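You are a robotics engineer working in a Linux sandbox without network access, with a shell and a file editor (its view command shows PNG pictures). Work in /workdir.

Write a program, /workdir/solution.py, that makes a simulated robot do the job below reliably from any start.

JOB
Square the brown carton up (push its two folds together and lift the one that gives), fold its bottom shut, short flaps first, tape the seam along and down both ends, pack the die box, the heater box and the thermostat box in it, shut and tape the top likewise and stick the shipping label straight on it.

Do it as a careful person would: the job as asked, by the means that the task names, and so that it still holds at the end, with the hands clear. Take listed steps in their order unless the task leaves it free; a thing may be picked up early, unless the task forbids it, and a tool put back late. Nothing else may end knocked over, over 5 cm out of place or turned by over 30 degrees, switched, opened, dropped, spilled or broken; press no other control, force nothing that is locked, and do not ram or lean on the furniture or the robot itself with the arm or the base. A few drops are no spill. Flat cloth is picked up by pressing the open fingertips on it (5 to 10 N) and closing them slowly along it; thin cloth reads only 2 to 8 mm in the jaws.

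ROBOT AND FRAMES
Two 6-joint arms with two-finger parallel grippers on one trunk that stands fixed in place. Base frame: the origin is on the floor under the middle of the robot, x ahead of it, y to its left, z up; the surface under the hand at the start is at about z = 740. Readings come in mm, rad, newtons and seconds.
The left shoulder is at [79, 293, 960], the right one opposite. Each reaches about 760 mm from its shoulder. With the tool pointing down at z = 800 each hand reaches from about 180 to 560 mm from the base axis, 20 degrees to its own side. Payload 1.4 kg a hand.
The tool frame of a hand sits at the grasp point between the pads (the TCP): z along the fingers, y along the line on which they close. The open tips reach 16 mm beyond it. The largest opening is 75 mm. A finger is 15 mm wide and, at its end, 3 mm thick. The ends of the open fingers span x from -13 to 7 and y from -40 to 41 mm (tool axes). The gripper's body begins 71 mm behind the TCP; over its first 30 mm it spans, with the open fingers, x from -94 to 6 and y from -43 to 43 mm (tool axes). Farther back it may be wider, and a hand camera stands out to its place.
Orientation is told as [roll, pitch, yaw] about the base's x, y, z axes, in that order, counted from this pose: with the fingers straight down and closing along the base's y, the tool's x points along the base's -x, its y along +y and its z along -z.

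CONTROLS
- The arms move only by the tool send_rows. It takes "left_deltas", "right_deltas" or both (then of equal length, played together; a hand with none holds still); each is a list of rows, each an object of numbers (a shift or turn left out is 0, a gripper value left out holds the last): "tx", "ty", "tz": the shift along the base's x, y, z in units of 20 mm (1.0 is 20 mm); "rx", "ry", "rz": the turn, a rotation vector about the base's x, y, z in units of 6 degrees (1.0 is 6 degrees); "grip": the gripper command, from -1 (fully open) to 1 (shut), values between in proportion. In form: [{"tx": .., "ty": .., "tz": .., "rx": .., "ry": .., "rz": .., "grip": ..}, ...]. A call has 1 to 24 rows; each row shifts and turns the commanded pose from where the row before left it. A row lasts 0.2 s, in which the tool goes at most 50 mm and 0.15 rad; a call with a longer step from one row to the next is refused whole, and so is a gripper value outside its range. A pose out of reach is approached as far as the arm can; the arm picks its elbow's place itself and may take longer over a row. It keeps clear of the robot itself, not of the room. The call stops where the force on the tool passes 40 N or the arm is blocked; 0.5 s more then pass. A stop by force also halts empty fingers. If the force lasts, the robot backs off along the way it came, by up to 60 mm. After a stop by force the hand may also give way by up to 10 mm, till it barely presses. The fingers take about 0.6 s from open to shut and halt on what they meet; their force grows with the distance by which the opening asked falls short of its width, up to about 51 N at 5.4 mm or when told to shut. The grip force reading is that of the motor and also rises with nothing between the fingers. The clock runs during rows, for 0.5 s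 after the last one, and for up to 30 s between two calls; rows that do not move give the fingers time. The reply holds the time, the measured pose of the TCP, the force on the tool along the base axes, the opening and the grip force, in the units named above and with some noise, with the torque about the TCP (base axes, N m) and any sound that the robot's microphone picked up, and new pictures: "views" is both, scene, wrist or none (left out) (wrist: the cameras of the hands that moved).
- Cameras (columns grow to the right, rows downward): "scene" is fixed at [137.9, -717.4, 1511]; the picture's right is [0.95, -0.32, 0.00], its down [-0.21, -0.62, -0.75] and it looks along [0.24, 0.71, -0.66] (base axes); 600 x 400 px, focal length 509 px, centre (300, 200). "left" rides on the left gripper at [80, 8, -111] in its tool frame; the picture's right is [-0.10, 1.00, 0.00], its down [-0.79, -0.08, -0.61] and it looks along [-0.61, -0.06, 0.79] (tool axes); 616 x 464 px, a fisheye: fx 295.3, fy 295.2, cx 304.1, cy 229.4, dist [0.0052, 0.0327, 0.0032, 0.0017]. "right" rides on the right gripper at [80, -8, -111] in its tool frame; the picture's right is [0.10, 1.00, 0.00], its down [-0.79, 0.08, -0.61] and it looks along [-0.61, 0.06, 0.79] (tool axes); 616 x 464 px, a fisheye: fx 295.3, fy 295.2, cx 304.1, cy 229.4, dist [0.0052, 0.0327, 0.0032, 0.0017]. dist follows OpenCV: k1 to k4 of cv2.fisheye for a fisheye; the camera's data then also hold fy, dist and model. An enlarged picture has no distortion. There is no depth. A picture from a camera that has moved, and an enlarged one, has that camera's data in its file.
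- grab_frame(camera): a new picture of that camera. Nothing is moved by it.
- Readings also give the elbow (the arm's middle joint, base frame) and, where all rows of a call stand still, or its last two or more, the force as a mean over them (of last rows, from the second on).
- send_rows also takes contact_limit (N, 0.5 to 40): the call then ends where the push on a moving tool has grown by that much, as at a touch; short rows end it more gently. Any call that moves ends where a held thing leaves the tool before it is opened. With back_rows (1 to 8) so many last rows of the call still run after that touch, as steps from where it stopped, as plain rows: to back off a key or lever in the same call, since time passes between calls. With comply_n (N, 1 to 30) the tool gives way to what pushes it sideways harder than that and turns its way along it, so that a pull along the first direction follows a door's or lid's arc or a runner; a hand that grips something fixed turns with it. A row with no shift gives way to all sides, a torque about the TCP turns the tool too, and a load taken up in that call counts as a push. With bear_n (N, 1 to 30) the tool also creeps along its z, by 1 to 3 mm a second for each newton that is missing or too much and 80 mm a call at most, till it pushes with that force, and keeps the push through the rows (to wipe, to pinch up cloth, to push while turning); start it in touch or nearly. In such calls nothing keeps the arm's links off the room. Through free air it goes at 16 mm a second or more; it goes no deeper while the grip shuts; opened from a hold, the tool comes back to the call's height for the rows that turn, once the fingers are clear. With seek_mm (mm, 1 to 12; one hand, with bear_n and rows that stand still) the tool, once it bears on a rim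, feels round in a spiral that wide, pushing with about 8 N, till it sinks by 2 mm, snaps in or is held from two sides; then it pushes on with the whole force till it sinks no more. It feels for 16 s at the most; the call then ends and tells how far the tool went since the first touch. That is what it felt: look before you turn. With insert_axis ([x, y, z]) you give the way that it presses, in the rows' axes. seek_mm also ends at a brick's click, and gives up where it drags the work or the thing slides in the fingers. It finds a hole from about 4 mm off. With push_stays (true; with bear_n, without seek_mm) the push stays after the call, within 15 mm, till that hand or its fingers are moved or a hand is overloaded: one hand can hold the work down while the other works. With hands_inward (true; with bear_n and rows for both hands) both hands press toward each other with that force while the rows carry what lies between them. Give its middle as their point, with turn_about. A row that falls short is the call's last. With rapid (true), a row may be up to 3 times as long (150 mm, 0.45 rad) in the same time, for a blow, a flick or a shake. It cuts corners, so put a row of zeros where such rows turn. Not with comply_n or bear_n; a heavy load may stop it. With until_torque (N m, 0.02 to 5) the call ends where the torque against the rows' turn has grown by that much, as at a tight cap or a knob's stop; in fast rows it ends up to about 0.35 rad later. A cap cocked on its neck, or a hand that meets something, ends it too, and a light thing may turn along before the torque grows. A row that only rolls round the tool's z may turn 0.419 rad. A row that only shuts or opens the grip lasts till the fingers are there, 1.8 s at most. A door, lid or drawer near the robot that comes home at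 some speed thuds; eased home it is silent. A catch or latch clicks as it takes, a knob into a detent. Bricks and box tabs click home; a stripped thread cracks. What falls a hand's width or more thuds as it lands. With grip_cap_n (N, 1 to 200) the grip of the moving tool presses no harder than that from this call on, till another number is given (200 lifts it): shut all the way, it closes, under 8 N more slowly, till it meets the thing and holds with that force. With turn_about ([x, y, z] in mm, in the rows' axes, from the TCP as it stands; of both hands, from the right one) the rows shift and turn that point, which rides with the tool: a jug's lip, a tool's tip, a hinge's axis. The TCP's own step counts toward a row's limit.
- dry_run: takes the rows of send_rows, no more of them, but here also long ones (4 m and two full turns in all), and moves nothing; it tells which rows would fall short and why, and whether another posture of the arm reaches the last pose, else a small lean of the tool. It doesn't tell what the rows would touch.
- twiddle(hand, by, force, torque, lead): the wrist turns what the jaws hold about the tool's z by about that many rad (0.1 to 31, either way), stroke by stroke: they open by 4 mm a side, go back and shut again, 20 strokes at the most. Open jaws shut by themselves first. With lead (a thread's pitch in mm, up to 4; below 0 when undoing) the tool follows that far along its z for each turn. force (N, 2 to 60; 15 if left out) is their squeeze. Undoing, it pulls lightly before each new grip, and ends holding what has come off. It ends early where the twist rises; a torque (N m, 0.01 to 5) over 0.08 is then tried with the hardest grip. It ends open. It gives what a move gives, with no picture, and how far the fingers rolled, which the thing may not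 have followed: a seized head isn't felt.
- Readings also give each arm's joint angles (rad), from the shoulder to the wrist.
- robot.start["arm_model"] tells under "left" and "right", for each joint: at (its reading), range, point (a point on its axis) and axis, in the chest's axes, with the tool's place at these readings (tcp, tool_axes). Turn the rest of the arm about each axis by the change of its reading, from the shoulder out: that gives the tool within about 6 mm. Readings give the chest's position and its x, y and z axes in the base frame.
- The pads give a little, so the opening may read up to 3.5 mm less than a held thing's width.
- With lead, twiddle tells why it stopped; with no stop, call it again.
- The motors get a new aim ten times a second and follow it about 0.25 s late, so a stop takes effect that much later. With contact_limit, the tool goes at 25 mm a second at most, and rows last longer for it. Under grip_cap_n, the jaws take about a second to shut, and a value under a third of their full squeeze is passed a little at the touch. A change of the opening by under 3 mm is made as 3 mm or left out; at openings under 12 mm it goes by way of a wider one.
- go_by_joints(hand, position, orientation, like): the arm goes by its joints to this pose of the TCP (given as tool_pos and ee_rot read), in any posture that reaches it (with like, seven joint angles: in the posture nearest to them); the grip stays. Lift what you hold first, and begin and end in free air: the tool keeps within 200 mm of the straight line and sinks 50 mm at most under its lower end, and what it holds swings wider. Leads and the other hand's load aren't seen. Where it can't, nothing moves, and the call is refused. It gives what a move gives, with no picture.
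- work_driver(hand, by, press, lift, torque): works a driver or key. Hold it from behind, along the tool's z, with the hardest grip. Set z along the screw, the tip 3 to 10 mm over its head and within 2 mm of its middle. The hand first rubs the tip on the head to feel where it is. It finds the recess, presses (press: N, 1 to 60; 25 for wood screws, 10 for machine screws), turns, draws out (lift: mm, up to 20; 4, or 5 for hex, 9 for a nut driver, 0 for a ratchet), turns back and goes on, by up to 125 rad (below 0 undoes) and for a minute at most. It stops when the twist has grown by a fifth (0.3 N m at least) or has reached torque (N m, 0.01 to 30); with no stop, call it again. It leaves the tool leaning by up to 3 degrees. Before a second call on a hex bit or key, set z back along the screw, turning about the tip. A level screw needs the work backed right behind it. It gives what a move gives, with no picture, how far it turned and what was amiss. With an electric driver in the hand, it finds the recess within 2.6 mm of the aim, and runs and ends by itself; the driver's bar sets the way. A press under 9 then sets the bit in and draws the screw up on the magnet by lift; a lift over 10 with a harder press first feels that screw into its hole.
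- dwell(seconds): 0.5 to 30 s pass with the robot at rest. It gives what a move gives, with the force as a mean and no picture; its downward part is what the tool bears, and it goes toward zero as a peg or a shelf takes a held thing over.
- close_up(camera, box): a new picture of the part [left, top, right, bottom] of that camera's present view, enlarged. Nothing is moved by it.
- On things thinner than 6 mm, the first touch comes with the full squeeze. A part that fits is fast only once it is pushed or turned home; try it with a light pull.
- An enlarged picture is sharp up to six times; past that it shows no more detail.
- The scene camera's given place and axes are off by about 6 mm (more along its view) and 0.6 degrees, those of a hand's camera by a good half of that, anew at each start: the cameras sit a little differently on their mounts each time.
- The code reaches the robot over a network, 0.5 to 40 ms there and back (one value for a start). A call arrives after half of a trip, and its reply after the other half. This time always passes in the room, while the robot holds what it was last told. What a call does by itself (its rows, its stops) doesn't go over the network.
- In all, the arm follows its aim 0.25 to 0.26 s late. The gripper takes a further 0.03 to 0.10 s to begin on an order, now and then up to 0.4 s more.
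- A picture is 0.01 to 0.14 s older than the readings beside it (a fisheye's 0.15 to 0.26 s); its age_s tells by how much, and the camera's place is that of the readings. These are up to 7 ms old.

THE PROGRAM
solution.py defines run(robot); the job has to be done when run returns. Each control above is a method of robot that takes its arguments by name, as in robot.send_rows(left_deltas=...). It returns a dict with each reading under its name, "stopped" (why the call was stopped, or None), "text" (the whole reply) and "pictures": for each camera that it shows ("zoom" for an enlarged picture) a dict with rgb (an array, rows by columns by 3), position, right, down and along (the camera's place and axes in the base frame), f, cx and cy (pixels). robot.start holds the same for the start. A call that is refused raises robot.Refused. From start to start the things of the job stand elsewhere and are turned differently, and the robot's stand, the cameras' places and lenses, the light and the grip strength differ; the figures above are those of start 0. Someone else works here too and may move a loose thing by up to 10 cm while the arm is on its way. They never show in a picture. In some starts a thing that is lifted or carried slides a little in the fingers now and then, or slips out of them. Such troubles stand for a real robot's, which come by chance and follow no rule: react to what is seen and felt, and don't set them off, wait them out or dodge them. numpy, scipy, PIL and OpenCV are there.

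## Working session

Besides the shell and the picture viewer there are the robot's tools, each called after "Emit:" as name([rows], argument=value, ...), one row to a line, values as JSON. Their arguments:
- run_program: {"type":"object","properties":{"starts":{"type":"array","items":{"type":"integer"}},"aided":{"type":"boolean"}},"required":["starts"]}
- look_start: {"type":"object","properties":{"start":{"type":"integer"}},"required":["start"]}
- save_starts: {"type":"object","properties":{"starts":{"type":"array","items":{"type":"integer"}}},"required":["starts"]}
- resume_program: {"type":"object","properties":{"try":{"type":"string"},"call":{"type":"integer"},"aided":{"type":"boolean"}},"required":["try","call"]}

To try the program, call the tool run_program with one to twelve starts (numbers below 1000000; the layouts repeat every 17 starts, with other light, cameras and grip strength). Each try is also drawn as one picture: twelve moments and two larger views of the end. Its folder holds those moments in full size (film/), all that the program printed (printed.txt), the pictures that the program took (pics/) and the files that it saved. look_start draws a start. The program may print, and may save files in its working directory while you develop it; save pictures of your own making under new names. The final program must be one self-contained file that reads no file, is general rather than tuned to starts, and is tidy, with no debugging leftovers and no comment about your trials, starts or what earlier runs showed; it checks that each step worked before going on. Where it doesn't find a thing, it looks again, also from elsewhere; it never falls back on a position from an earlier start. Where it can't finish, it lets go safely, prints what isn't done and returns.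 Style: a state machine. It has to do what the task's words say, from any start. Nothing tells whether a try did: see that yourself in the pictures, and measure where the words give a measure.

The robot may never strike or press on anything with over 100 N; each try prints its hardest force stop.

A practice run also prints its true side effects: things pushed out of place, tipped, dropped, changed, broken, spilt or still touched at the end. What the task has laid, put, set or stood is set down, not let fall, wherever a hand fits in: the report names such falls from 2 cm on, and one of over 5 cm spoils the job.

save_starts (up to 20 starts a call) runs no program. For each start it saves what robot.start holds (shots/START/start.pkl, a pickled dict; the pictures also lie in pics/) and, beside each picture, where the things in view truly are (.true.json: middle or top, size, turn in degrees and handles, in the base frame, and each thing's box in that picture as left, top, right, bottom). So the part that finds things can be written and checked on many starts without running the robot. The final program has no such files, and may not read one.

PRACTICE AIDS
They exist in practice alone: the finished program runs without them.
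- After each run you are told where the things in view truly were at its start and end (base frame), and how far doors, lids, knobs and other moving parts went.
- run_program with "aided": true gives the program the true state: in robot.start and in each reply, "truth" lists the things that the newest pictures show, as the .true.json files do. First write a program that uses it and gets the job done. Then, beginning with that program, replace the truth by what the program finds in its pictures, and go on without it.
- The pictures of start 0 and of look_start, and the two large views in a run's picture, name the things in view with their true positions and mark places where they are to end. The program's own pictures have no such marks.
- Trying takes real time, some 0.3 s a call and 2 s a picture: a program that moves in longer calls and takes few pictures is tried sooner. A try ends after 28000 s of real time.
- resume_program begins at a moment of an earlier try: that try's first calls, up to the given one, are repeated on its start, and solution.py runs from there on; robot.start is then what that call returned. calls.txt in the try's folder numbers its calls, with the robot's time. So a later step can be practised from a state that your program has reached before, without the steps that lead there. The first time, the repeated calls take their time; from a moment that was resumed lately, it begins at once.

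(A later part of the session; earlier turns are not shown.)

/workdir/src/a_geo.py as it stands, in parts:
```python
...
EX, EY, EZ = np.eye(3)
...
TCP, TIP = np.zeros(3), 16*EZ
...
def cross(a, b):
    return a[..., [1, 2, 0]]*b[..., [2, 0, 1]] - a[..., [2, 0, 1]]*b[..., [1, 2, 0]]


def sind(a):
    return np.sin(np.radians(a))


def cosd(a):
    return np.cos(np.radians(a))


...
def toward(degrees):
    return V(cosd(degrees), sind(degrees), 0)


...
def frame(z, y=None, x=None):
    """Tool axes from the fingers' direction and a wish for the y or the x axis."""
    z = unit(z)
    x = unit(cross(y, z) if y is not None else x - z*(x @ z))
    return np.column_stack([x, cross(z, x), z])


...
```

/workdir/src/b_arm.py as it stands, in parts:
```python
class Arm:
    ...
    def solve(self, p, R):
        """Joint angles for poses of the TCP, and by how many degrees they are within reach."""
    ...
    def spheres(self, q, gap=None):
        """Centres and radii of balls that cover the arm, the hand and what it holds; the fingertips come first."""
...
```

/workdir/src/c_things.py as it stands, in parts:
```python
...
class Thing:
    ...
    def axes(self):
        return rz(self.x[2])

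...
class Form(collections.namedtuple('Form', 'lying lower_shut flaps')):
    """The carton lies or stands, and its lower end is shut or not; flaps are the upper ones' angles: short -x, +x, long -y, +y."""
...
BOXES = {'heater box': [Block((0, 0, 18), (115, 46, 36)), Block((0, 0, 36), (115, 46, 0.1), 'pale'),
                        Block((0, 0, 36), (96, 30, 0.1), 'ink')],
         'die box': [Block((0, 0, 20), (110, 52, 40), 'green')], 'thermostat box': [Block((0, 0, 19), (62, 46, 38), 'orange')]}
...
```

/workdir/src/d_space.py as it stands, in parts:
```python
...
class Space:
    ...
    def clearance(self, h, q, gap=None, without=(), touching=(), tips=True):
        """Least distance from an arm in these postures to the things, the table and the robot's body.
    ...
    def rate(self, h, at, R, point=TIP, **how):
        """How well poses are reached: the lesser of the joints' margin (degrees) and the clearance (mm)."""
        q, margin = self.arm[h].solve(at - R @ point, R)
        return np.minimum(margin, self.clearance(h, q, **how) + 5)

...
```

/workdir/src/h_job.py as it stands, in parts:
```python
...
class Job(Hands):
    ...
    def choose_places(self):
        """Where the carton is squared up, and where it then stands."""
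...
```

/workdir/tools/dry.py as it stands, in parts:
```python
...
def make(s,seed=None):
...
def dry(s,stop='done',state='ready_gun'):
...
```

```bash
cd /workdir && cat src/f_sight.py src/c_things.py
```

```text
class Sight:
    """The cameras. They find the things, and their own errors and those of the arms.

    bias: the scene camera's shift and turn, then for each arm its joints' offsets, its shift and that of its camera."""
    REGION = V(150, -700), V(900, 480)
    FIRST = {LEFT: 6, RIGHT: 18}

    def __init__(self, rig, space):
        self.rig, self.space, self.things = rig, space, things_of_the_job()
        self.white = {camera: white_of(picture) for camera, picture in rig.now['pictures'].items()}
        root = np.diag([6, 6, 8, 0.01, 0.01, 0.01] + 2*[0.01, 0.012, 0.012, 0.05, 0.035, 0.035, 4, 4, 3, 4, 3, 5])
        for h, k in self.FIRST.items():
            root[k + 6:k + 9, k:k + 6] = -rig.arm[h].levers(rig.joints(h), TCP).T @ root[k:k + 6, k:k + 6]
        self.prior = self.bias, self.spread = np.zeros(len(root)), root @ root.T
        self.views = [self.view(camera, rig.now['pictures'][camera], True) for camera in ('scene', *HANDS)]
        self.wide = self.views[0]

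    def view(self, camera, picture, check_mount=False, bare=None):
        view = View(picture, self.white[camera], len(self.bias))
        if camera == 'scene':
            view.gain[:, :6] = np.eye(6)
        else:
            arm, q, k = self.rig.nominal[camera], self.rig.joints(camera), self.FIRST[camera]
            view.pivot, R = arm.pose(q)
            view.gain[:3, k + 9:k + 12] = R
            if check_mount:
                self.check_mount(view, R, self.rig.gap(camera))
            view.gain[:, k:k + 9] = np.block([[arm.levers(q, TCP).T, np.eye(3)], [arm.chain(q)[2].T, np.zeros((3, 3))]])
            view.doubt = V(1.3, 1.3, 1.3, 0.006, 0.006, 0.006)
        view.error = view.gain @ self.bias
        for h in HANDS:
            centres, radii = self.rig.arm[h].spheres(self.rig.joints(h))
            shown = np.ones(len(radii), bool)
            shown[Arm.HAND_BALLS:-Arm.LINKS] = h != bare
            shown[Arm.PALM:Arm.HAND_BALLS] = shown[-Arm.LINKS:] = h != camera
            view.hide(centres[shown], radii[shown] + 3)
        return view

    def check_mount(self, view, R, gap):
        """Learns how a hand's camera sits from where it shows the open fingers."""
        fingers = Thing([Block(view.pivot + R @ (side*gap/2*EY) - TABLE*EZ, (2, 2*side, 2), 'dark', R, FINGER) for side in (-1, 1)])
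        fingers.doubt, view.doubt = np.zeros(3), V(0.5, 0.5, 0.5, 0, 0, 0)
        fit = Fit([view], [fingers], *self.prior, (10, 6, 3, 2, 1.5))
        if fit.match > 0.55:
            self.bias, self.prior = self.bias + fit.bias - self.prior[0], (fit.bias, fit.spread)

    def take(self, camera, points=None, **how):
        """A new picture; of the scene camera, enlarged round these points. What the hands hold is left out, but for a bare one."""
        if camera == 'scene' and points is not None:
            uv, size = self.wide.project(points, self.bias[:6]), V(*self.wide.grey.shape[::-1])
            half = np.clip(((np.ptp(uv, axis=0) + 70)/size).max(), 0.25, 1)*size/2
            middle = np.clip((uv.min(0) + uv.max(0))/2, half, size - half)
            if half[0] < 0.42*size[0]:
                box = [round(v) for v in (*middle - half, *middle + half)]
                return self.view(camera, self.rig.call('close_up', camera=camera, box=box)['pictures']['zoom'], **how)
        return self.view(camera, self.rig.call('grab_frame', camera=camera)['pictures'][camera], **how)

    def search(self, view, name, low, high):
        """Seeks a thing between two corners of the table, and notes where and in which form it is."""
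        thing, found = self.things[name], []
        before = thing.form, thing.x
        for thing.form, thing.x in thing.variants():
            view.error = view.gain @ self.bias
            starts = likely_states(view, thing, low, high, self.space.blocks([name]))
            for state, score in [start for start in starts if start[1] > 0.25] + [(thing.x, 0.5)]*(name in self.space.things):
                fit = Fit([view], [thing], self.bias, self.spread, (14, 8, 5, 3, 3), [state])
                if fit.match > 0.72 and fit.sight > thing.enough:
                    found.append((fit.match + 0.4*score + 0.2*fit.sight, thing.form, fit.states[0]))
        view.error, (thing.form, thing.x) = view.gain @ self.bias, before
        if found:
            _, thing.form, state = max(found, key=lambda option: option[0])
            thing.adopt(state)
            self.space.things[name] = thing
        return bool(found)

    def calibrate(self, views, known, reach, trust):
        """Fits all the known things at once, and learns the errors from that."""
        things = list(self.space.things.values())
        fit = things and Fit(views, things, *known, reach, trust=trust, guess=self.bias)
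        if not fit or fit.match < 0.7 or fit.matched < 25:
            return False
        self.bias, self.spread = fit.bias, fit.spread
        for h, k in self.FIRST.items():
            self.rig.arm[h].offset, self.rig.arm[h].shift = fit.bias[k:k + 6], fit.bias[k + 6:k + 9]
        for thing, state in zip(things, fit.states):
            thing.adopt(state)
        return True

    def gather(self, view):
        """Learns from a view, and seeks in it what is still missing."""
        if view.doubt.any() and not self.calibrate([view], (self.bias, 2*self.spread), (35, 25, 15, 8, 5), 8):
            return
        self.views.append(view)
        for name, thing in self.things.items():
            fit = name in self.space.things and Fit([view], [thing], self.bias, self.spread, (6, 3))
            if not fit or fit.match < 0.6 and fit.sight > thing.enough:
                self.search(view, name, *self.REGION)
        self.calibrate(self.views, self.prior, (6, 3), 1)

    def survey(self):
        """Finds all the things, from the scene camera and from postures of the hands all over the table."""
        first, self.views = self.views, []
        self.gather(first[0])
        table = np.array([(x, y, TABLE) for x in (250, 400, 550) for y in range(-450, 301, 150)])
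        self.space.make_way(self.wide.eye, table)
        self.gather(self.take('scene'))
        for view in first[1:]:
            self.gather(view)
        for look in (((400, 200, 890, 0, 10), (330, -170, 860, 30, 0)), ((380, -10, 860, 30, 10), (400, -450, 890, 0, 10)),
                     ((440, -60, 870, 20, 35), (330, -400, 860, -20, 20)), ((300, 220, 900, -10, 0), (400, -230, 860, 25, 30))):
            self.space.travel(**{h: self.space.posture(h, V(x, y, z), rot(EX, -roll*self.rig.arm[h].side) @ rot(EY, -pitch) @ DOWN)
                                 for h, (x, y, z, roll, pitch) in zip(HANDS, look)})
            for h in HANDS:
                self.gather(self.take(h, check_mount=True))
        for x, y in ((230, 130), (240, 300), (560, 250), (600, 20), (420, 380), (280, -480), (500, -560), (260, -200)):
            h = LEFT if y > -100 else RIGHT
            if len(self.space.things) < len(self.things) and self.peek(h, V(x, y, TABLE + 60), 1):
                self.gather(self.take(h))
        missing = [name for name in self.things if name not in self.space.things]
        if missing:
            raise Trouble(f"can't find the {' and the '.join(missing)}")
        if not self.calibrate(self.views, self.prior, (4, 3, 3), 1):
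            raise Trouble("the pictures don't agree")
        self.turn_by_slots(self.things['carton'])
        self.find_leaflet()

    def find_leaflet(self):
        """The leaflet stands at the back and faces the robot; it is known by its drawings."""
        leaflet = Thing(LEAFLET, 90)
        leaflet.x[2] = -90
        leaflet.x, score = max((likely_states(view, leaflet, *self.REGION, self.space.blocks())[0] for view in self.views),
                               key=lambda found: found[1])
        if score > 0.45:
            self.space.things['leaflet'] = leaflet

    def turn_by_slots(self, carton):
        """The flat carton's heading runs from its short upper panel to its long one; the slots lie between them."""
        def darkness(side):
            lines = np.array([[(side*(u - 30), side*v, 10) for v in (*range(-112, -60, 6), *range(64, 116, 6))] for u in range(-8, 9)])
            total = 0
            for view in self.views:
                uv = view.project(carton.place + lines @ carton.axes.T)
                shade = (np.log(sample(view.grey, uv) + 0.05)*sample(view.whole, uv).min(0)).sum(1)
                total += np.median(shade) - shade.min()
            return total
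        carton.x[2] = wrap(carton.x[2] + 180*(darkness(-1) > darkness(1)))

    def peek(self, h, target, side):
        """Points a hand's camera at a place, from one side or the other."""
        arm = self.rig.arm[h]
        poses = [rz(heading(target - arm.base) + turn) @ rot(EX, roll) @ rot(EY, -pitch) @ DOWN
                 for pitch in (5, 20, 35, 50) for roll in (0, 20*side) for turn in (0, 35*side)]
        q, margin = (np.array(part) for part in zip(*(arm.solve(target - far*R[:, 2], R) for far in (170, 230) for R in poses)))
        worth = np.minimum(np.minimum(margin, self.space.room({h: q})), 20) - 0.1*np.arange(len(q))
        if worth.max() > 0:
            self.space.travel(**{h: q[np.argmax(worth)]})
        return worth.max() > 0

    def glances(self, points, camera, free):
        """Ever more laborious views of these points; only the free hands are moved for them."""
        if camera:
            yield self.take(camera)
        uv = self.wide.project(points, self.bias[:6])
        if ((uv > 0) & (uv < self.wide.grey.shape[::-1])).all(1).mean() > 0.6:
            if sum(self.space.hiding(h, self.rig.joints(h), self.wide.eye, points) for h in HANDS) < 0.3 or not free:
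                yield self.take('scene', points)
            if free:
                self.space.make_way(self.wide.eye, points, free)
                yield self.take('scene', points)
        middle = points.mean(0)
        for h in sorted(free, key=lambda h: norm(middle - self.rig.arm[h].base)):
            for side in (1, -1):
                if self.peek(h, middle, side):
                    yield self.take(h)

    def locate(self, name, camera=None, free=HANDS):
        """Finds a thing again; this hand's camera is tried first. Returns the view that shows it."""
        thing = self.things[name]
        before = thing.corners()
        for view in self.glances(before, camera, free):
            if self.search(view, name, thing.x[:2] - 150, thing.x[:2] + 150):
                return view
        self.space.make_way(self.wide.eye, before, free)
        view = self.take('scene')
        expect(self.search(view, name, *self.REGION), f"can't find the {name}")
        return view

    def check_hold(self, h, form, origin, axes, doubt, *cameras):
        """Where the thing in a hand truly is: its origin and axes, given as they should be; None if it doesn't show there."""
        thing = Held(form, origin, axes, *self.rig.pose(h), doubt)
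        fit = Fit([self.take(camera, thing.corners(), bare=h) for camera in cameras], [thing], self.bias, self.spread)
        return thing.pose(fit.states[0]) if fit.match > 0.5 and fit.matched > 12 else None

    def shows(self, view, paint, points):
        """The share of those of these points in sight that have this paint."""
        uv = view.project(points)[None]
        seen = sample(view.whole, uv) > 0.9
        expect(seen.mean() > 0.5, 'the view is blocked')
        return float((sample(view.paint(paint), uv)[seen] > 0.4).mean())

    def recheck(self, name, *cameras, tolerance=14):
        """A last look before a thing is touched: is it still where it was?"""
        thing = self.things[name]
        views, fits = [self.take(camera, thing.corners()) for camera in cameras], []
        for thing.form in thing.forms or [thing.form]:
            fits.append((Fit(views, [thing], self.bias, self.spread, (18, 10, 6, 3, 3), trust=2), thing.form))
        fit, thing.form = max(fits, key=lambda option: option[0].match)
        expect(fit.match > 0.55 or fit.sight < 0.1, f'the {name} is no longer where it was')
        if fit.matched > 25:
            before = thing.x
            thing.adopt(fit.states[0])
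            expect(norm((thing.x - before)[:3]) < tolerance, f'the {name} has moved')
        return fit


# ---------------------------------------------------------------- the things

class Block:
    """A box, or a cylinder about its third axis; its paint tells how it looks."""
    RING = np.array([(cosd(a), sind(a), z) for a in range(0, 360, 18) for z in (-1, 1)])

    def __init__(self, centre, size, paint=None, axes=np.eye(3), hull=CORNERS):
        self.centre, self.half, self.paint, self.axes, self.hull = V(*centre), V(*size)/2, paint, axes, hull

    def corners(self):
        return self.centre + (self.hull*self.half) @ self.axes.T

    def placed(self, p, R):
        return Block(p + R @ self.centre, 2*self.half, self.paint, R @ self.axes, self.hull)

    def distance(self, points):
        d = np.abs((points - self.centre) @ self.axes)
        if self.hull is self.RING:
            d[..., 0], d[..., 1] = np.hypot(d[..., 0], d[..., 1]), 0
        d = d - self.half
        return np.linalg.norm(np.maximum(d, 0), axis=-1) + np.minimum(d.max(-1), 0)


class Thing:
    """Something that rests on the table. Its state x is its place, its heading and what else may vary, each with a doubt.

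    Its form is a list of blocks; where that is in doubt, forms lists those it may have. It looks the same after a turn by period;
    enough is the share of its edges that a picture has to show."""

    def __init__(self, form, period=360, enough=0.5, doubt=(15, 15, 10), weight=2.4):
        self.form, self.forms, self.period, self.enough, self.weight = form, [], period, enough, weight
        self.doubt, self.x = V(*doubt), np.zeros(len(doubt))

    @property
    def place(self):
        return on_table(self.x)

    @property
    def axes(self):
        return rz(self.x[2])

    def adopt(self, x):
        self.x = x

    def variants(self):
        return [(form, self.x) for form in self.forms or [self.form]]

    def blocks(self, x=None):
        x = self.x if x is None else x
        return [part.placed(on_table(x), rz(x[2])) for part in self.form]

    def corners(self, x=None):
        return np.vstack([block.corners() for block in self.blocks(x)])

    def balls(self):
        """Centres and radii of balls that fill it, in its own axes."""
        found = []
        for part in self.form:
            radius = min(part.half.min(), 15)
            if radius > 5:
                points = grid(*(np.linspace(radius - half, half - radius, math.ceil(half/radius - 0.3)) for half in part.half))
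                points = part.centre + points @ part.axes.T
                found += [(*p, radius + 2) for p in points[part.distance(points) < 5 - radius]]
        return np.array(found).reshape(-1, 4)


class Held(Thing):
    """Something in the fingers, with its origin and axes as they should be; x is its shift and turn in the tool's axes."""

    def __init__(self, form, origin, axes, tcp, R, doubt):
        super().__init__(form, doubt=doubt)
        self.frames = origin, axes, tcp, R

    def pose(self, x):
        origin, axes, tcp, R = self.frames
        turn = exp_rot(R @ np.radians(x[3:]))
        return tcp + R @ x[:3] + turn @ (origin - tcp), turn @ axes

    def blocks(self, x=None):
        return [part.placed(*self.pose(self.x if x is None else x)) for part in self.form]


class Form(collections.namedtuple('Form', 'lying lower_shut flaps')):
    """The carton lies or stands, and its lower end is shut or not; flaps are the upper ones' angles: short -x, +x, long -y, +y."""
    OPEN, SHUT = (0,)*4, (90,)*4

    def folded(self, angle, *flaps):
        return self._replace(flaps=tuple(angle if k in flaps else old for k, old in enumerate(self.flaps)))


class Carton(Thing):
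    """The carton. x also holds the angle between its walls, and how far the upper flaps are off the angles of its form.

    Where it lies, the upper flaps are those at its own -y. Where the angle between the walls is in doubt, skews lists some."""
    LONG, SHORT, WALL, FLAP, CARD = 200.0, 140.0, 101.0, 70.0, 4.0
    CREASES = 47, 47, 51, 51

    def __init__(self):
        super().__init__(Form(True, False, Form.OPEN), 180, 0.4, (15, 15, 10, 0, 0, 0, 0, 0))
        self.x[3], self.skews = 2.0, ()

    def variants(self):
        return [(form, np.concatenate([x[:3], [skew], x[4:]])) for form, x in super().variants() for skew in self.skews or [x[3]]]

    def adopt(self, x):
        self.x = x*(np.arange(len(x)) < 4)

    def middle(self, x=None):
        """The middle of the walls."""
        x = self.x if x is None else x
        if self.form.lying:
            return on_table(x) + (self.CARD + self.SHORT/2*abs(sind(x[3])))*EZ
        return on_table(x) + (52 if self.form.lower_shut else 121)*EZ

    @property
    def top(self):
        return self.middle() + 53*EZ

    @property
    def flat(self):
        return bool(self.form.lying and self.x[3] < 9)

    def reach(self):
        """Half its length and half its width on the table."""
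        return V(170 if self.flat else 104, 121 if self.form.lying else 74)

    def crease(self, flap):
        """The middle of an upper flap's crease, and the way from there across the standing carton."""
        inward = (1, -1)[flap % 2]*toward(self.x[2] + self.x[3]*(flap > 1))
        return self.middle() - ((self.LONG, self.SHORT)[flap > 1] + self.CARD)/2*inward + self.CREASES[flap]*EZ, inward

    def blocks(self, x=None):
        x = self.x if x is None else x
        slant, parts = toward(x[3]), []
        for k, (along, width, across, depth) in enumerate([(slant, self.SHORT, EX, self.LONG)]*2 + [(EX, self.LONG, slant, self.SHORT)]*2):
            side = (-1, 1)[k % 2]
            out = cross(along, EZ)*side*(1 if k < 2 else -1)
            middle = side*depth/2*across + self.CARD/2*out
            parts.append(Block(middle, (width + 4, self.CARD, self.WALL), 'card', np.column_stack([along, out, EZ])))
            upper = self.form.flaps[k] + x[4 + k]*(0 if self.form.flaps == Form.SHUT else 2 if 30 < self.form.flaps[k] < 70 else 1)
            for end, angle in ((1, upper), (-1, 90*self.form.lower_shut)):
                flap = cosd(angle)*end*EZ - sind(angle)*out
                parts.append(Block(middle + self.CREASES[k]*end*EZ + self.FLAP/2*flap, (width - 5, self.CARD, self.FLAP), 'card',
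                                   np.column_stack([along, cross(flap, along), flap])))
        R = rz(x[2]) @ rot(EX, 90) if self.form.lying else rz(x[2])
        return [part.placed(self.middle(x), R) for part in parts]


BOXES = {'heater box': [Block((0, 0, 18), (115, 46, 36)), Block((0, 0, 36), (115, 46, 0.1), 'pale'),
                        Block((0, 0, 36), (96, 30, 0.1), 'ink')],
         'die box': [Block((0, 0, 20), (110, 52, 40), 'green')], 'thermostat box': [Block((0, 0, 19), (62, 46, 38), 'orange')]}
GUN = [Block((-86.7, -18.5, 29), (127, 20, 29), 'red'), Block((36.4, 9.2, 29), (106, 106, 48), 'orange', hull=Block.RING),
       Block((36.4, 9.2, 54), (74, 74, 1), 'hub', hull=Block.RING), Block((141, -50, 29), (25, 25, 52), 'dark', hull=Block.RING),
       Block((100, -35, 29), (80, 30, 48), None, rz(-20))]
TAPE = [GUN[1], Block((141, -50, 29), (25, 25, 48), 'orange', hull=Block.RING), Block((116, -30, 29), (83, 1, 48), 'orange', rz(-47))]
FEEDER = [Block((0, 30.3, 36.5), (119, 109, 73), 'dark'), Block((0, 0, 75), (76, 114, 0.2), 'white')]
LABEL = [Block((0, 0, 0), (76, 114, 0.2), 'white')]
SHEET = [Block((0, 0, 0), (420, 306, 1)), Block((101, -95, 1), (97, 68, 1), 'card'),
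         Block((-97, -101, 1), (92, 70, 1), 'card', hull=Block.RING), Block((-45, 0, 1), (84, 62, 1), 'card', hull=Block.RING)]
LEAFLET = [part.placed(V(0, -20, 132), rot(EX, 60)) for part in SHEET]
FINGER = np.array([(6, 0, 16), (6, 3, 16), (-7, 0, 16), (6, 0, -10), (-18, 0, -10), (6, 8, -10)], float)


def things_of_the_job():
    things = {'carton': Carton(), 'label feeder': Thing(FEEDER), 'tape gun': Thing(GUN)}
    return things | {name: Thing(form, 180, 0.65, weight=1.5) for name, form in reversed(BOXES.items())}
```

```bash
cd /workdir && cat src/b_arm.py src/a_geo.py && cat tools/dry.py
```

```text
class Arm:
    """Kinematics of one arm, and what it takes to make its soft joints arrive.

    Joint angles are those of the motors; the true arm differs from them by offset, and is shifted as a whole."""
    UPPER, FORE, CRANK, WRIST, HAND = 264.0, math.hypot(245, 60), math.atan2(60, 245), 74.0, V(44, 0, 166.35)
    STIFFNESS = V(80, 80, 80, 10, 10, 10)
    FRICTION = V(6, 21, 19, 21, 17, 17)*1e-3
    TIPS, FINGERS, PALM, HAND_BALLS, LINKS = 8, 26, 36, 41, 16

    def __init__(self, hand, start):
        self.side = 1 if hand == LEFT else -1
        self.base = V(*start['chest position']) + V(60, 300*self.side, 0)
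        self.low, self.high = np.delete(start['arm_model'][hand]['range'], 2, axis=0).T
        self.offset, self.shift = np.zeros(6), np.zeros(3)
        self.load, self.held, self.gap = None, np.zeros((0, 4)), 75.0
        self.sag, self.drag = np.zeros(6), self.FRICTION.copy()
        self.doubt = np.array([np.diag([10e-3, 0.3*f])**2 for f in self.FRICTION])

    def rest(self, q):
        """Takes this posture as both wanted and commanded."""
        self.q = self.believed = self.seen = self.command = q
        self.lean, self.effort, self.trim = np.zeros((3, 6))

    def plane(self, azimuth):
        c, s = np.cos(azimuth)[..., None], np.sin(azimuth)[..., None]
        return c*EX + s*EY, c*EY - s*EX

    def chain(self, q):
        """Shoulder, elbow, knuckle, wrist and TCP, the tool's axes and the six joint axes."""
        q = (q + self.offset)[..., None]
        out, left = self.plane(-self.side*q[..., 0, 0])

        def link(angle):
            return np.sin(angle)*out + np.cos(angle)*EZ
        pitch = q[..., 1:4, :].sum(-2)
        shoulder = self.base + self.shift + 20*out
        elbow = shoulder + self.UPPER*link(q[..., 1, :])
        knuckle = elbow + self.FORE*link(q[..., 1, :] + q[..., 2, :] - self.CRANK)
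        wrist = knuckle + self.WRIST*link(pitch)
        back = link(pitch + math.pi/2)
        z = np.sin(q[..., 4, :])*link(pitch) - self.side*np.cos(q[..., 4, :])*left
        x = np.cos(q[..., 5, :])*back - self.side*np.sin(q[..., 5, :])*cross(z, back)
        tcp = wrist + self.HAND[0]*x + self.HAND[2]*z
        axes = [-self.side*EZ + 0*z, left, left, left, -self.side*back, -self.side*z]
        return np.stack([shoulder, elbow, knuckle, wrist, tcp], -2), np.stack([x, cross(z, x), z], -1), np.stack(axes, -2)

    def pose(self, q):
        points, R, _ = self.chain(q)
        return points[..., 4, :], R

    def solve(self, p, R):
        """Joint angles for poses of the TCP, and by how many degrees they are within reach."""
        x, z = R[..., 0], R[..., 2]
        wrist = p - R @ self.HAND - self.base - self.shift
        azimuth = np.arctan2(wrist[..., 1], wrist[..., 0])
        out, left = self.plane(azimuth)
        pitch = (np.arctan2(dot(z, out), z[..., 2]) + 1) % (2*math.pi) - 1
        back = np.cos(pitch)[..., None]*out - np.sin(pitch)[..., None]*EZ
        a, b = dot(wrist, out) - 20 - self.WRIST*np.sin(pitch), wrist[..., 2] - self.WRIST*np.cos(pitch)
        bend = np.arccos(np.clip((a*a + b*b - self.UPPER**2 - self.FORE**2)/(2*self.UPPER*self.FORE), -1, 1))
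        lift = np.arctan2(a, b) - np.arctan2(self.FORE*np.sin(bend), self.UPPER + self.FORE*np.cos(bend))
        q = np.stack([-self.side*azimuth, lift, bend + self.CRANK, pitch - lift - bend - self.CRANK,
                      np.arccos(np.clip(-self.side*dot(z, left), -1, 1)),
                      -self.side*np.arctan2(dot(cross(back, x), z), dot(back, x))], -1) - self.offset
        return q, self.margin(q) - np.maximum(0, np.hypot(a, b) - self.UPPER - self.FORE)

    def margin(self, q):
        """Degrees to the joints' ends, to the stretched elbow and to the wrist over the shoulder."""
        lift, bend, pitch = q[..., 1], q[..., 2] - self.CRANK, q[..., 1:4].sum(-1)
        reach = 20 + self.UPPER*np.sin(lift) + self.FORE*np.sin(lift + bend) + self.WRIST*np.sin(pitch)
        ends = np.degrees(np.minimum(q - self.low, self.high - q).min(-1))
        return np.minimum(np.minimum(ends, np.degrees(bend) - 15), (reach - 90)/3)

    def levers(self, q, point):
        """How a point of the tool moves with each joint."""
        points, R, axes = self.chain(q)
        return cross(axes, points[4] + R @ point - np.vstack([self.base, points[[0, 1, 2, 3, 3]]]))

    def windup(self, q, force, point):
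        """How far the joints must be wound up to bear the load and exert this force at a point of the tool."""
        torque = self.levers(q, point) @ force
        if self.load is not None:
            torque = torque + self.load[0]*self.levers(q, self.load[1])[:, 2]
        return torque/1000/self.STIFFNESS

    def aim(self, q, effort):
        """The posture to command so that the joints come to q."""
        self.lean = np.clip(self.lean + (q - self.believed)/0.004, -1, 1)
        self.q = self.believed = q
        self.effort = effort
        self.command = np.clip(q + self.sag + self.lean*self.drag + effort, self.low + 0.01, self.high - 0.01)
        self.command[2] = max(self.command[2], self.CRANK + 0.1)
        return self.command

    def observe(self, q):
        """In free air: learns each joint's sag and friction (a Kalman filter) from where it came to rest."""
        moved, wound = q - self.seen, self.command - q - self.effort
        for j in range(6):
            P = self.doubt[j] + np.diag([2e-3 + 0.01*min(1.0, norm(moved)), 3e-4])**2
            if abs(self.lean[j]) > 0.95 and moved[j]*self.lean[j] > 0.006:
                H = V(1, np.sign(self.lean[j]))
                gain = P @ H/(H @ P @ H + 4e-3**2)
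                step = gain*np.clip(wound[j] - self.sag[j] - H[1]*self.drag[j], -0.04, 0.04)
                self.sag[j] += step[0]
                self.drag[j] = np.clip(self.drag[j] + step[1], 0.4*self.FRICTION[j], 2*self.FRICTION[j])
                P = P - np.outer(gain, H @ P)
            self.doubt[j] = P
        self.sag = np.clip(self.sag, wound - 1.2*self.drag, wound + 1.2*self.drag)
        self.lean = np.clip((wound - self.sag)/self.drag, -1, 1)
        self.believed = self.seen = q

    def steer(self, q, normals, point, gain):
        """In touch: winds the joints up against the error that lies across these directions."""
        error = self.q - q
        if len(normals):
            N = self.levers(self.q, point) @ np.array(normals).T
            give = N/self.STIFFNESS[:, None]
            error = error - give @ np.linalg.solve(N.T @ give, N.T @ error)
        self.trim = self.trim + gain*error

    def spheres(self, q, gap=None):
        """Centres and radii of balls that cover the arm, the hand and what it holds; the fingertips come first."""
        half = (self.gap if gap is None else gap)/2
        fingers = [(x, s*(half + r - 1), z, r) for z, xs, r in (
            (12, (-3, 2), 4), (-2, (-11, 0), 6), (-18, (-22, -2), 8), (-35, (-38, -21, -4), 10), (-53, (-72, -50, -28, -7), 13))
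            for x in xs for s in (-1, 1)]
        body = [(x, y, -84, 14) for x in (-80, -56, -32, -8) for y in (-29, 29)] + [(-80, 0, -84, 14), (-8, 0, -84, 14)]
        rest = [(-44, 0, -115, 31), (-44, 0, -145, 33), (20, 0, -115, 10), (50, 0, -120, 10), (90, 0, -121, 20)]
        local = np.vstack([fingers + body + rest, self.held])
        points, R, axes = self.chain(q)
        shoulder, elbow, knuckle, wrist, tcp = (points[..., k, :] for k in range(5))
        crank = elbow + 60*unit(cross(knuckle - elbow, axes[..., 2, :]))
        out, up = self.side*axes[..., 4, :], (knuckle - wrist)/self.WRIST
        links = [wrist, wrist + 45*out] + [wrist + 74*out + 18*(a*up + b*axes[..., 3, :]) for a in (-1, 1) for b in (-1, 1)]
        links += [knuckle + s*(crank - knuckle) for s in (0, 0.25, 0.5, 0.75, 1)]
        links += [elbow + s*(shoulder - elbow) for s in (0, 0.25, 0.5, 0.75, 1)]
        centres = np.concatenate([tcp[..., None, :] + local[:, :3] @ np.swapaxes(R, -1, -2), np.stack(links, -2)], -2)
        return centres, np.concatenate([local[:, 3], [38, 34, 16, 16, 16, 16, 42, 38, 38, 45, 50, 48, 40, 40, 40, 45]])


class Goal:
    """Where a point of the tool is to go, with the tool's axes and the opening; any push means that it touches."""

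    def __init__(self, at=None, R=None, gap=None, push=None, point=TIP, q=None):
        self.at, self.R, self.gap, self.point, self.q = at, R, gap, point, q
        self.touch = push is not None
        self.push = push if self.touch else np.zeros(3)


class Rig:
    """Both arms: turns goals into rows and keeps the readings."""

    def __init__(self, robot):
        self.robot, self.now, self.heard = robot, robot.start, ''
        self.arm, self.nominal = ({h: Arm(h, robot.start) for h in HANDS} for _ in range(2))
        self.sent, self.adrift, self.berth = {}, set(), 0
        for h in HANDS:
            self.rest(h)

    def rest(self, h):
        self.arm[h].rest(self.joints(h))
        self.sent[h] = self.reading(h)

    def realign(self):
        """After a stop the commanded pose isn't known for sure; a move by the joints, in free air, sets it anew."""
        for h in sorted(self.adrift):
            self.adrift.remove(h)
            p, R = self.sent[h]
            self.call('go_by_joints', hand=h, position=p.tolist(), orientation=Rotation.from_matrix(R @ DOWN).as_euler('xyz').tolist(),
                      like=list(self.now[h + '_joint angles']))
            self.arm[h].observe(self.joints(h))

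    def call(self, name, **arguments):
        try:
            reply = getattr(self.robot, name)(**arguments)
        except self.robot.Refused as why:
            raise Trouble(f'the robot refused: {why}') from why
        if 'left_tool_pos' in reply:
            self.now = reply
        self.heard += ''.join(line for line in reply['text'].split('\n') if line.startswith('heard'))
        return reply

    def reading(self, h):
        return V(*self.now[h + '_tool_pos']), Rotation.from_euler('xyz', self.now[h + '_ee_rot']).as_matrix() @ DOWN

    def joints(self, h):
        return self.nominal[h].solve(*self.reading(h))[0]

    def pose(self, h):
        return self.arm[h].pose(self.joints(h))

    def where(self, h, point=TIP):
        p, R = self.pose(h)
        return p + R @ point

    def wanted(self, h, point=TIP):
        p, R = self.arm[h].pose(self.arm[h].q)
        return p + R @ point, R

    def lag(self, h, point=TIP):
        return self.where(h, point) - self.wanted(h, point)[0]

    def force(self, h):
        return V(*self.now[h + '_contact_force'])

    def gap(self, h):
        return self.now[h + '_finger_gap']

    def leg(self, h, goal, speed, turn):
        """Number of rows to a goal, and the joints as a function of the share of the way."""
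        arm = self.arm[h]
        q0, (p0, R0) = arm.q, self.wanted(h, goal.point)
        if goal.q is not None:
            p, R = arm.pose(q0 + np.linspace(0, 1, 6)[:, None]*(goal.q - q0))
            way = np.linalg.norm(np.diff(p + R @ goal.point, axis=0), axis=1).max()*5
            swing = max(norm(log_rot(b @ a.T)) for a, b in zip(R, R[1:]))*5
            return max(way/speed, math.degrees(max(swing, np.abs(goal.q - q0).max()/1.5))/turn)/0.2, lambda s: q0 + s*(goal.q - q0)
        shift = np.zeros(3) if goal.at is None else goal.at - p0
        swing = np.zeros(3) if goal.R is None else log_rot(goal.R @ R0.T)

        def joints(s):
            R = exp_rot(s*swing) @ R0
            q, margin = arm.solve(p0 + s*shift - R @ goal.point, R)
            self.margin = min(self.margin, margin)
            return np.clip(q, arm.low + 0.02, arm.high - 0.02)
        return max(norm(shift)/speed, math.degrees(norm(swing))/turn)/0.2, joints

    def move(self, speed=230, turn=40, hold=0, settle=0, cap=None, **ways):
        """Moves the named hands through their goals, in step; with settle, till they are that near (mm)."""
        ways = {h: w if isinstance(w, list) else [w] for h, w in ways.items() if w}
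        rows = {h: [] for h in ways}
        self.margin = 90.0
        last = max(map(len, ways.values())) - 1
        for k in range(last + 1):
            goals = {h: w[min(k, len(w) - 1)] for h, w in ways.items()}
            legs = {h: self.leg(h, g, speed, turn) for h, g in goals.items()}
            length = max(leg[0] for leg in legs.values())
            head, tail = [0.5]*int(k == 0 and length > 1.5), [0.6, 0.25]*(k == last)
            steps = head + [1.0]*max(k < last, math.ceil(length - sum(head + tail) - 0.05)) + tail
            effort = {h: self.arm[h].effort for h in ways}
            for h, g in goals.items():
                self.arm[h].trim = self.arm[h].trim*g.touch
            for s in np.cumsum(steps)/sum(steps):
                aims = {}
                for h, g in goals.items():
                    arm, q = self.arm[h], legs[h][1](s)
                    wound = (1 - s)*effort[h] + s*(arm.windup(q, g.push, g.point) + arm.trim)
                    aims[h] = self.nominal[h].pose(arm.aim(q, wound))
                self.add_rows(rows, aims, goals)
        self.send({h: r + [{'tx': 0.0}]*hold for h, r in rows.items()}, **({'grip_cap_n': cap} if cap else {}))
        free = [h for h, g in goals.items() if not g.touch]
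        for h in goals:
            if h in free and h not in self.adrift:
                self.arm[h].observe(self.joints(h))
            self.arm[h].seen = self.joints(h)
        for _ in range(3*bool(settle)):
            off = {h: Goal(point=goals[h].point) for h in free if norm(self.lag(h, goals[h].point)) > settle}
            if off:
                self.move(**off)

    def steer(self, h, normals=(), point=TIP, gain=0.6):
        self.arm[h].steer(self.joints(h), normals, point, gain)

    def add_rows(self, rows, aims, goals):
        steps = {h: np.concatenate([(p - self.sent[h][0])/20, np.degrees(log_rot(R @ self.sent[h][1].T))/6])
                 for h, (p, R) in aims.items()}
        parts = math.ceil(max(max(norm(s[:3])/2.48, norm(s[3:])/1.42, 1e-6) for s in steps.values()))
        for h, step in steps.items():
            row = dict(zip(('tx', 'ty', 'tz', 'rx', 'ry', 'rz'), map(float, step/parts)))
            if goals[h].gap is not None:
                row['grip'] = float(np.clip(1 - goals[h].gap/37.5, -1, 1))
            rows[h] += [row]*parts
            self.sent[h] = aims[h]

    def send(self, rows, **options):
        for i in range(0, len(next(iter(rows.values()))), 24):
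            reply = self.call('send_rows', **{h + '_deltas': r[i:i + 24] for h, r in rows.items()}, **options)
            for h in HANDS:
                self.arm[h].gap = self.gap(h)
            if reply['stopped'] or 'out of reach' in reply['text']:
                for h in rows:
                    self.rest(h)
                self.adrift |= set(rows)
                self.berth += 6*("robot's body" in reply['text'])
                raise Trouble(f"the {' and '.join(rows)} hand was stopped: {reply['stopped'] or 'out of reach'}")


import collections
import math

import cv2
import numpy as np
from scipy.spatial.transform import Rotation

EX, EY, EZ = np.eye(3)
FLAT = np.array([1.0, 1.0, 0.0])
DOWN = np.diag([-1.0, 1.0, -1.0])
HANDS = LEFT, RIGHT = ('left', 'right')
OTHER = {LEFT: RIGHT, RIGHT: LEFT}
TABLE = 740.0
TCP, TIP = np.zeros(3), 16*EZ
TOUCH = np.zeros(3)
CORNERS = np.array([(x, y, z) for x in (-1, 1) for y in (-1, 1) for z in (-1, 1)], float)


class Trouble(Exception):
    """A step did not work; where trying it again won't help, remedy names the state that does."""

    def __init__(self, why, remedy=None):
        super().__init__(why)
        self.remedy = remedy


def expect(condition, otherwise, remedy=None):
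    if not condition:
        raise Trouble(otherwise, remedy)


def V(*values):
    return np.array(values, float)


def norm(v):
    return float(np.linalg.norm(v))


def unit(v):
    return v/np.linalg.norm(v, axis=-1, keepdims=True)


def dot(a, b):
    return (a*b).sum(-1)


def cross(a, b):
    return a[..., [1, 2, 0]]*b[..., [2, 0, 1]] - a[..., [2, 0, 1]]*b[..., [1, 2, 0]]


def sind(a):
    return np.sin(np.radians(a))


def cosd(a):
    return np.cos(np.radians(a))


def tand(a):
    return np.tan(np.radians(a))


def heading(v):
    return math.degrees(math.atan2(v[1], v[0]))


def toward(degrees):
    return V(cosd(degrees), sind(degrees), 0)


def wrap(a, period=360.0):
    return (a + period/2) % period - period/2


def exp_rot(v):
    return cv2.Rodrigues(np.asarray(v, float))[0]


def log_rot(R):
    return Rotation.from_matrix(R).as_rotvec()


def rot(axis, degrees):
    return exp_rot(unit(axis)*math.radians(degrees))


def rz(degrees):
    return rot(EZ, degrees)


def frame(z, y=None, x=None):
    """Tool axes from the fingers' direction and a wish for the y or the x axis."""
    z = unit(z)
    x = unit(cross(y, z) if y is not None else x - z*(x @ z))
    return np.column_stack([x, cross(z, x), z])


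def on_table(p):
    return V(p[0], p[1], TABLE)


# ---------------------------------------------------------------- the arms

def grid(*axes):
    """All combinations of these values, one in each row."""
    return np.stack(np.meshgrid(*axes, indexing='ij'), -1).reshape(-1, len(axes)).astype(float)


def turns(degrees):
    return Rotation.from_rotvec(np.outer(np.radians(degrees), EZ)).as_matrix()


exec(open('/workdir/tools/lay.py').read().split("if __name__")[0]); exec(open('/workdir/tools/fake.py').read())
import collections, traceback
from multiprocessing import Pool
cv2.setNumThreads(1)
class FakeSight:
    def __init__(s,rig,space): s.things=things_of_the_job(); s.space=space
    def locate(s,name,*a,**k):
        t=s.space.things[name]=s.things[name]
        if getattr(t,"skews",0): t.x[3]=85
    def recheck(s,*a,**k): pass
    def check_hold(s,*a): return None
    def shows(s,*a): return 1
    def __getattr__(s,n): return lambda *a,**k: None
    wide=type('W',(),dict(eye=V(138,-717,1511)))
Sight=FakeSight
def expect(c,o,r=None):
    if not c and ('no room' in o or 'no way' in o): raise Trouble(o)
class FRig(Rig):
    def move(s,**kw):
        Rig.move(s,**kw); J=s.job
        s.worst=min(s.worst,s.margin)
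        if s.margin<4: J.note+=f' <{list(kw)[0][0]}{traceback.extract_stack()[-2].name}:{traceback.extract_stack()[-2].lineno} {s.margin:.0f}>'
        s.near=min(s.near,float(J.space.apart(s.arm[LEFT].q,s.arm[RIGHT].q)))
    def gap(s,h):
        g=Rig.gap(s,h); return s.want.get(h,0) if g<1 else g
    def joints(s,h): return s.arm[h].q if hasattr(s.arm[h],'q') else Rig.joints(s,h)
def make(s,seed=None):
    rig=FRig(Fake(s)); rig.want={}; J=Job(rig); rig.job=J; J.tries=1; L=layout(s)
    if 'tape gun' not in L:
        L['tape gun']=things_of_the_job()['tape gun']; c=L['carton'].corners(); L['tape gun'].x=V(L['carton'].x[0]+30,c[:,1].min()-100,15)
    if 'leaflet' not in L: L['leaflet']=Thing(LEAFLET); L['leaflet'].x=V(max(690,L['carton'].corners()[:,0].max()+115),-170,-90)
    for n,t in L.items():
        if n in J.things: J.things[n].x=t.x; t=J.things[n]
        J.space.things[n]=t
    take=J.grasp
    def take2(h,name,grip):
        rig.want[h]=grip.width; J.note+=f' {name[:2]}(c{grip.cost:.0f})'*(name!='tape gun'); take(h,name,grip)
    let=J.let_go
    def let2(h,gap): rig.want[h]=0; return let(h,gap)
    J.lower=lambda h,goals:(rig.move(**{h:goals}),0)[1]
    J.grasp=take2; J.let_go=let2; J.note=''
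    J.measure_table(); return J
def dry(s,stop='done',state='ready_gun'):
    J=make(s); rig=J.rig; o=f'{s}:'; pics=[]
    while state!=stop:
        rig.worst=rig.near=99; t0=time.time(); J.note=''
        try: new=getattr(J,state)()
        except Trouble as e: o+=f' [{state} TROUBLE {e} @{traceback.extract_tb(e.__traceback__)[-2].name}]'; new=stop
        o+=f' {state[:6]}{state[-2:]}{J.note} m{rig.worst:.0f}'+(f' a{rig.near:.0f}' if rig.near<60 else '')+(f' {time.time()-t0:.0f}s' if time.time()-t0>8 else '')+';'
        if new=='square_up':
            c=Carton(); c.x[:3]=J.flat_place
            pics.append(plan_pic(J.space.things,f'{s} {J.flat_place} {J.bench}',[('blue',b) for b in c.blocks()[::3]]))
        state=new
    return o+f' t={rig.now["clock"]:.0f}',pics
if __name__=='__main__':
    ss=[int(a) for a in sys.argv[1:]] or range(17); P=[]
    for o,p in Pool(2).imap(dry,ss): print(o); P+=p
    if P: mont(P,4,432)
```

```bash
cd /workdir && cat tools/lay.py | head -40 && cat > tools/t_label.py <<'EOF'
exec(open('/workdir/tools/dry.py').read().rsplit("if __name__",1)[0])
def jaws(along, pitch, side):
    return frame(cosd(pitch)*along - sind(pitch)*EZ, x=side*cross(EZ, along))
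for s in range(17):
    J=make(s); f=J.things['label feeder']; J.choose_places()
    for n in BOXES: J.space.things.pop(n,None)
    c=J.carton; c.form=Form(False,True,Form.SHUT); c.x[:4]=(*J.bench,-90,90)
    o=f'{s}: feeder {f.x.round()} bench {J.bench} '
    for side in (1,-1):
        o+=f'\n   side {side}: pinch '
        for pitch in (10,20,30,42,55):
            r=min(J.space.rate(LEFT,f.place-(47+b)*f.axes[:,1]+(75+u)*EZ,jaws(f.axes[:,1],pitch,side),gap=26,touching=['label feeder']) for b,u in ((0,0),(45,0),(0,130)))
            o+=f'{r:.0f} '
        o+=' lay '
        for yaw in (-135,-112,-90,-67,-45,-22,0):
            c.x[2]=yaw; along=toward(yaw); middle=c.top+26*cross(along,EZ)
            r=min(J.space.rate(LEFT,middle+(57-b)*along-101*(cosd(sl)*along-sind(sl)*EZ)+u*EZ,jaws(along,32,side),gap=26,touching=['carton']) for sl,b,u in ((46,0,35),(8,0,0),(8,110,70)))
            o+=f'{r:.0f} '
        c.x[2]=-90
    print(o)
EOF
python3 tools/t_label.py
```

```text
exec(open('/workdir/tools/ev.py').read())
COL={'carton':(160,120,70),'label feeder':(30,30,30),'tape gun':(200,40,40),'leaflet':(120,120,255),'die box':(0,150,80),'heater box':(150,150,150),'thermostat box':(255,140,0)}
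def plan_pic(things,tag='',extra=(),k=0.36):
    im=Image.new('RGB',(int(1200*k),int(800*k)),'white'); d=ImageDraw.Draw(im)
    P=lambda p:((500-p[1])*k,(880-p[0])*k)
    for x in range(100,900,100): d.line([P((x,500)),P((x,-700))],fill=(225,225,225))
    for y in range(-700,500,100): d.line([P((80,y)),P((880,y))],fill=(225,225,225) if y else (160,160,160))
    for n,t in things.items():
        for b in t.blocks():
            h=cv2.convexHull(b.corners()[:,:2].astype(np.float32))[:,0]; d.polygon([P(p) for p in h],outline=COL.get(n,'black'))
        if n=='carton': d.line([P(t.place),P(t.place+t.axes@V(100,0,0))],fill='red',width=2)
    for c,b in extra:
        h=cv2.convexHull(b.corners()[:,:2].astype(np.float32))[:,0]; d.polygon([P(p) for p in h],outline=c)
    d.text((4,4),tag,fill='black'); return im
def layout(s):
    T=truth(s)
    for f in glob.glob(f'/workdir/runs/0[56]*_start{s}/log.pkl'): T=pickle.load(open(f,'rb'))['T']|T
    return things_of(T)
if __name__=='__main__':
    for s in range(17): print(s,[n for n in COL if n not in layout(s)],end='; ')
    mont([plan_pic(layout(s),str(s)) for s in range(17)],4,432)
0: feeder [ 517.  127. -104.] bench [ 385. -125.] 
   side 1: pinch -46 -2 21 28 40  lay -77 -52 -21 19 -6 -20 -14 
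   side -1: pinch -38 -7 16 23 26  lay -146 8 35 30 -10 -13 -57 
1: feeder [509. 266. -96.] bench [ 415. -125.] 
   side 1: pinch -47 -18 8 15 28  lay -106 -50 -24 16 14 -9 -7 
   side -1: pinch -47 -15 9 17 29  lay -175 -17 34 36 20 -8 -50 
2: feeder [ 463.  330. -116.] bench [ 400. -125.] 
   side 1: pinch -40 -24 -19 -13 -13  lay -92 -51 -23 17 3 -14 -13 
   side -1: pinch -52 -57 -53 -41 -24  lay -161 1 34 33 5 -13 -53 
3: feeder [493. 151. -90.] bench [ 385. -125.] 
   side 1: pinch -41 1 24 31 42  lay -77 -52 -21 19 -5 -20 -14 
   side -1: pinch -45 -10 10 9 8  lay -146 8 35 30 -10 -13 -57 
4: feeder [516. 141. -75.] bench [ 400. -125.] 
   side 1: pinch -7 25 26 32 44  lay -91 -51 -23 17 3 -14 -13 
   side -1: pinch -35 -2 -9 -14 -15  lay -161 1 34 33 5 -13 -53 
5: feeder [ 462.  190. -101.] bench [ 385. -125.] 
   side 1: pinch -51 -26 4 11 23  lay -77 -52 -21 19 -6 -20 -14 
   side -1: pinch -62 -36 -0 7 20  lay -146 8 35 30 -10 -13 -57 
6: feeder [577. 272. -53.] bench [ 415. -125.] 
   side 1: pinch 19 26 34 45 36  lay -106 -50 -24 16 14 -9 -8 
   side -1: pinch 6 -9 -17 -21 -22  lay -175 -17 34 35 19 -8 -50 
7: feeder [ 493.  194. -114.] bench [ 385. -125.] 
   side 1: pinch -49 -22 6 13 21  lay -77 -52 -21 19 -6 -20 -14 
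   side -1: pinch -41 -4 14 21 32  lay -146 8 35 30 -10 -13 -57 
8: feeder [587. 185. -90.] bench [ 415. -125.] 
   side 1: pinch -5 17 36 44 47  lay -106 -50 -24 16 14 -9 -7 
   side -1: pinch -16 6 21 19 18  lay -175 -17 34 36 20 -7 -50 
9: feeder [ 468.   97. -101.] bench [ 385. -125.] 
   side 1: pinch -43 -24 8 27 38  lay -77 -52 -21 19 -5 -20 -14 
   side -1: pinch -46 -15 9 14 13  lay -146 8 35 30 -10 -13 -57 
10: feeder [513. 164. -62.] bench [ 385. -125.] 
   side 1: pinch -6 10 15 24 35  lay -77 -52 -21 19 -6 -20 -14 
   side -1: pinch -16 -26 -31 -33 -31  lay -146 8 35 30 -10 -13 -57 
11: feeder [460. 195. -90.] bench [ 385. -125.] 
   side 1: pinch -44 -26 6 18 29  lay -77 -52 -21 19 -5 -20 -14 
   side -1: pinch -62 -35 -1 6 14  lay -146 8 35 30 -10 -13 -57 
12: feeder [510. 245. -90.] bench [ 400. -125.] 
   side 1: pinch -46 -7 13 20 32  lay -92 -51 -23 17 3 -14 -13 
   side -1: pinch -47 -19 7 15 26  lay -161 1 34 33 5 -13 -53 
13: feeder [ 693.  125. -100.] bench [ 415. -125.] 
   side 1: pinch 13 31 35 37 20  lay -106 -50 -24 16 14 -9 -7 
   side -1: pinch 10 27 27 26 26  lay -175 -17 34 35 20 -7 -50 
14: feeder [ 520.  193. -103.] bench [ 385. -125.] 
   side 1: pinch -47 -9 14 21 33  lay -77 -52 -21 19 -5 -20 -14 
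   side -1: pinch -41 -9 13 21 33  lay -146 8 35 30 -10 -13 -57 
15: feeder [481. 168. -89.] bench [ 385. -125.] 
   side 1: pinch -40 -9 18 27 37  lay -77 -52 -21 19 -5 -20 -14 
   side -1: pinch -45 -16 6 10 9  lay -146 8 35 30 -10 -13 -57 
16: feeder [455. 161. -82.] bench [ 385. -125.] 
   side 1: pinch -37 -24 7 33 41  lay -77 -52 -21 19 -5 -20 -14 
   side -1: pinch -49 -26 -3 -7 -7  lay -146 8 35 30 -10 -13 -57 
```

```bash
cd /workdir && cat > tools/t_label2.py <<'EOF'
exec(open('/workdir/tools/dry.py').read().rsplit("if __name__",1)[0])
def jaws(along, pitch, side):
    return frame(cosd(pitch)*along - sind(pitch)*EZ, x=side*cross(EZ, along))
J=make(2); f=J.things['label feeder']; J.choose_places(); print(J.left_end)
for n in BOXES: J.space.things.pop(n,None)
arm=J.rig.arm[LEFT]
for side in (1,-1):
  for pitch in (20,30,42,55):
    for b,u in ((0,0),(45,0),(0,130)):
        R=jaws(f.axes[:,1],pitch,side); at=f.place-(47+b)*f.axes[:,1]+(75+u)*EZ
        q,m=arm.solve(at-R@TIP,R); c,r=arm.spheres(q,26)
        print(side,pitch,b,u,'margin %.0f'%m,'clear %.0f'%J.space.clearance(LEFT,q,gap=26,touching=['label feeder']),'ymax %.0f'%(c[:,1]+r).max(),np.degrees(q).round())
EOF
python3 tools/t_label2.py; ls shots/2 shots/2/pics 2>/dev/null | head -20
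```

```text
408.8614130821179
1 20 0 0 margin 3 clear -9 ymax 508 [ -25.   40.  165.  -85.   43. -113.]
1 20 45 0 margin -4 clear -29 ymax 528 [ -36.   38.  169.  -80.   34. -122.]
1 20 0 130 margin 5 clear -9 ymax 508 [ -25.  -14.  160.  -27.   43. -113.]
1 30 0 0 margin -1 clear -5 ymax 504 [ -22.   22.  163.  -54.   50. -119.]
1 30 45 0 margin -11 clear -24 ymax 523 [ -32.   18.  167.  -48.   43. -129.]
1 30 0 130 margin -1 clear -5 ymax 504 [ -22.  -17.  151.   -3.   50. -119.]
1 42 0 0 margin -5 clear 3 ymax 496 [ -18.   11.  156.  -25.   59. -123.]
1 42 45 0 margin -13 clear -17 ymax 516 [ -27.    5.  161.  -21.   54. -131.]
1 42 0 130 margin -5 clear 3 ymax 496 [ -18.  -16.  140.   17.   59. -123.]
1 55 0 0 margin -6 clear 13 ymax 486 [ -13.    8.  146.   -2.   69. -124.]
1 55 45 0 margin -13 clear -7 ymax 506 [ -20.    1.  152.    1.   65. -131.]
1 55 0 130 margin -6 clear 13 ymax 486 [ -13.  -10.  128.   34.   69. -124.]
-1 20 0 0 margin 28 clear -32 ymax 531 [-36.  37. 147. -56.  34.  57.]
-1 20 45 0 margin 25 clear -62 ymax 561 [-45.  33. 150. -45.  27.  45.]
-1 20 0 130 margin 32 clear -32 ymax 531 [-36.   3. 143. -18.  34.  57.]
-1 30 0 0 margin 31 clear -29 ymax 528 [-34.  27. 144. -32.  42.  49.]
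-1 30 45 0 margin 28 clear -58 ymax 557 [-42.  24. 147. -24.  36.  39.]
-1 30 0 130 margin 40 clear -29 ymax 528 [-34.   1. 135.   4.  42.  49.]
-1 42 0 0 margin 37 clear -19 ymax 517 [-30.  21. 138. -10.  52.  45.]
-1 42 45 0 margin 33 clear -46 ymax 545 [-38.  18. 142.  -5.  48.  36.]
-1 42 0 130 margin 50 clear -19 ymax 517 [-30.   1. 124.  23.  52.  45.]
-1 55 0 0 margin 46 clear -2 ymax 500 [-25.  19. 129.   8.  63.  44.]
-1 55 45 0 margin 41 clear -29 ymax 527 [-32.  15. 134.  10.  61.  37.]
-1 55 0 130 margin 49 clear -2 ymax 500 [-25.   5. 113.  39.  63.  44.]
shots/2:
pics
start.pkl

shots/2/pics:
000_left.json
000_left.png
000_left.true.json
000_right.json
000_right.png
000_right.true.json
000_scene.json
000_scene.png
000_scene.true.json
```

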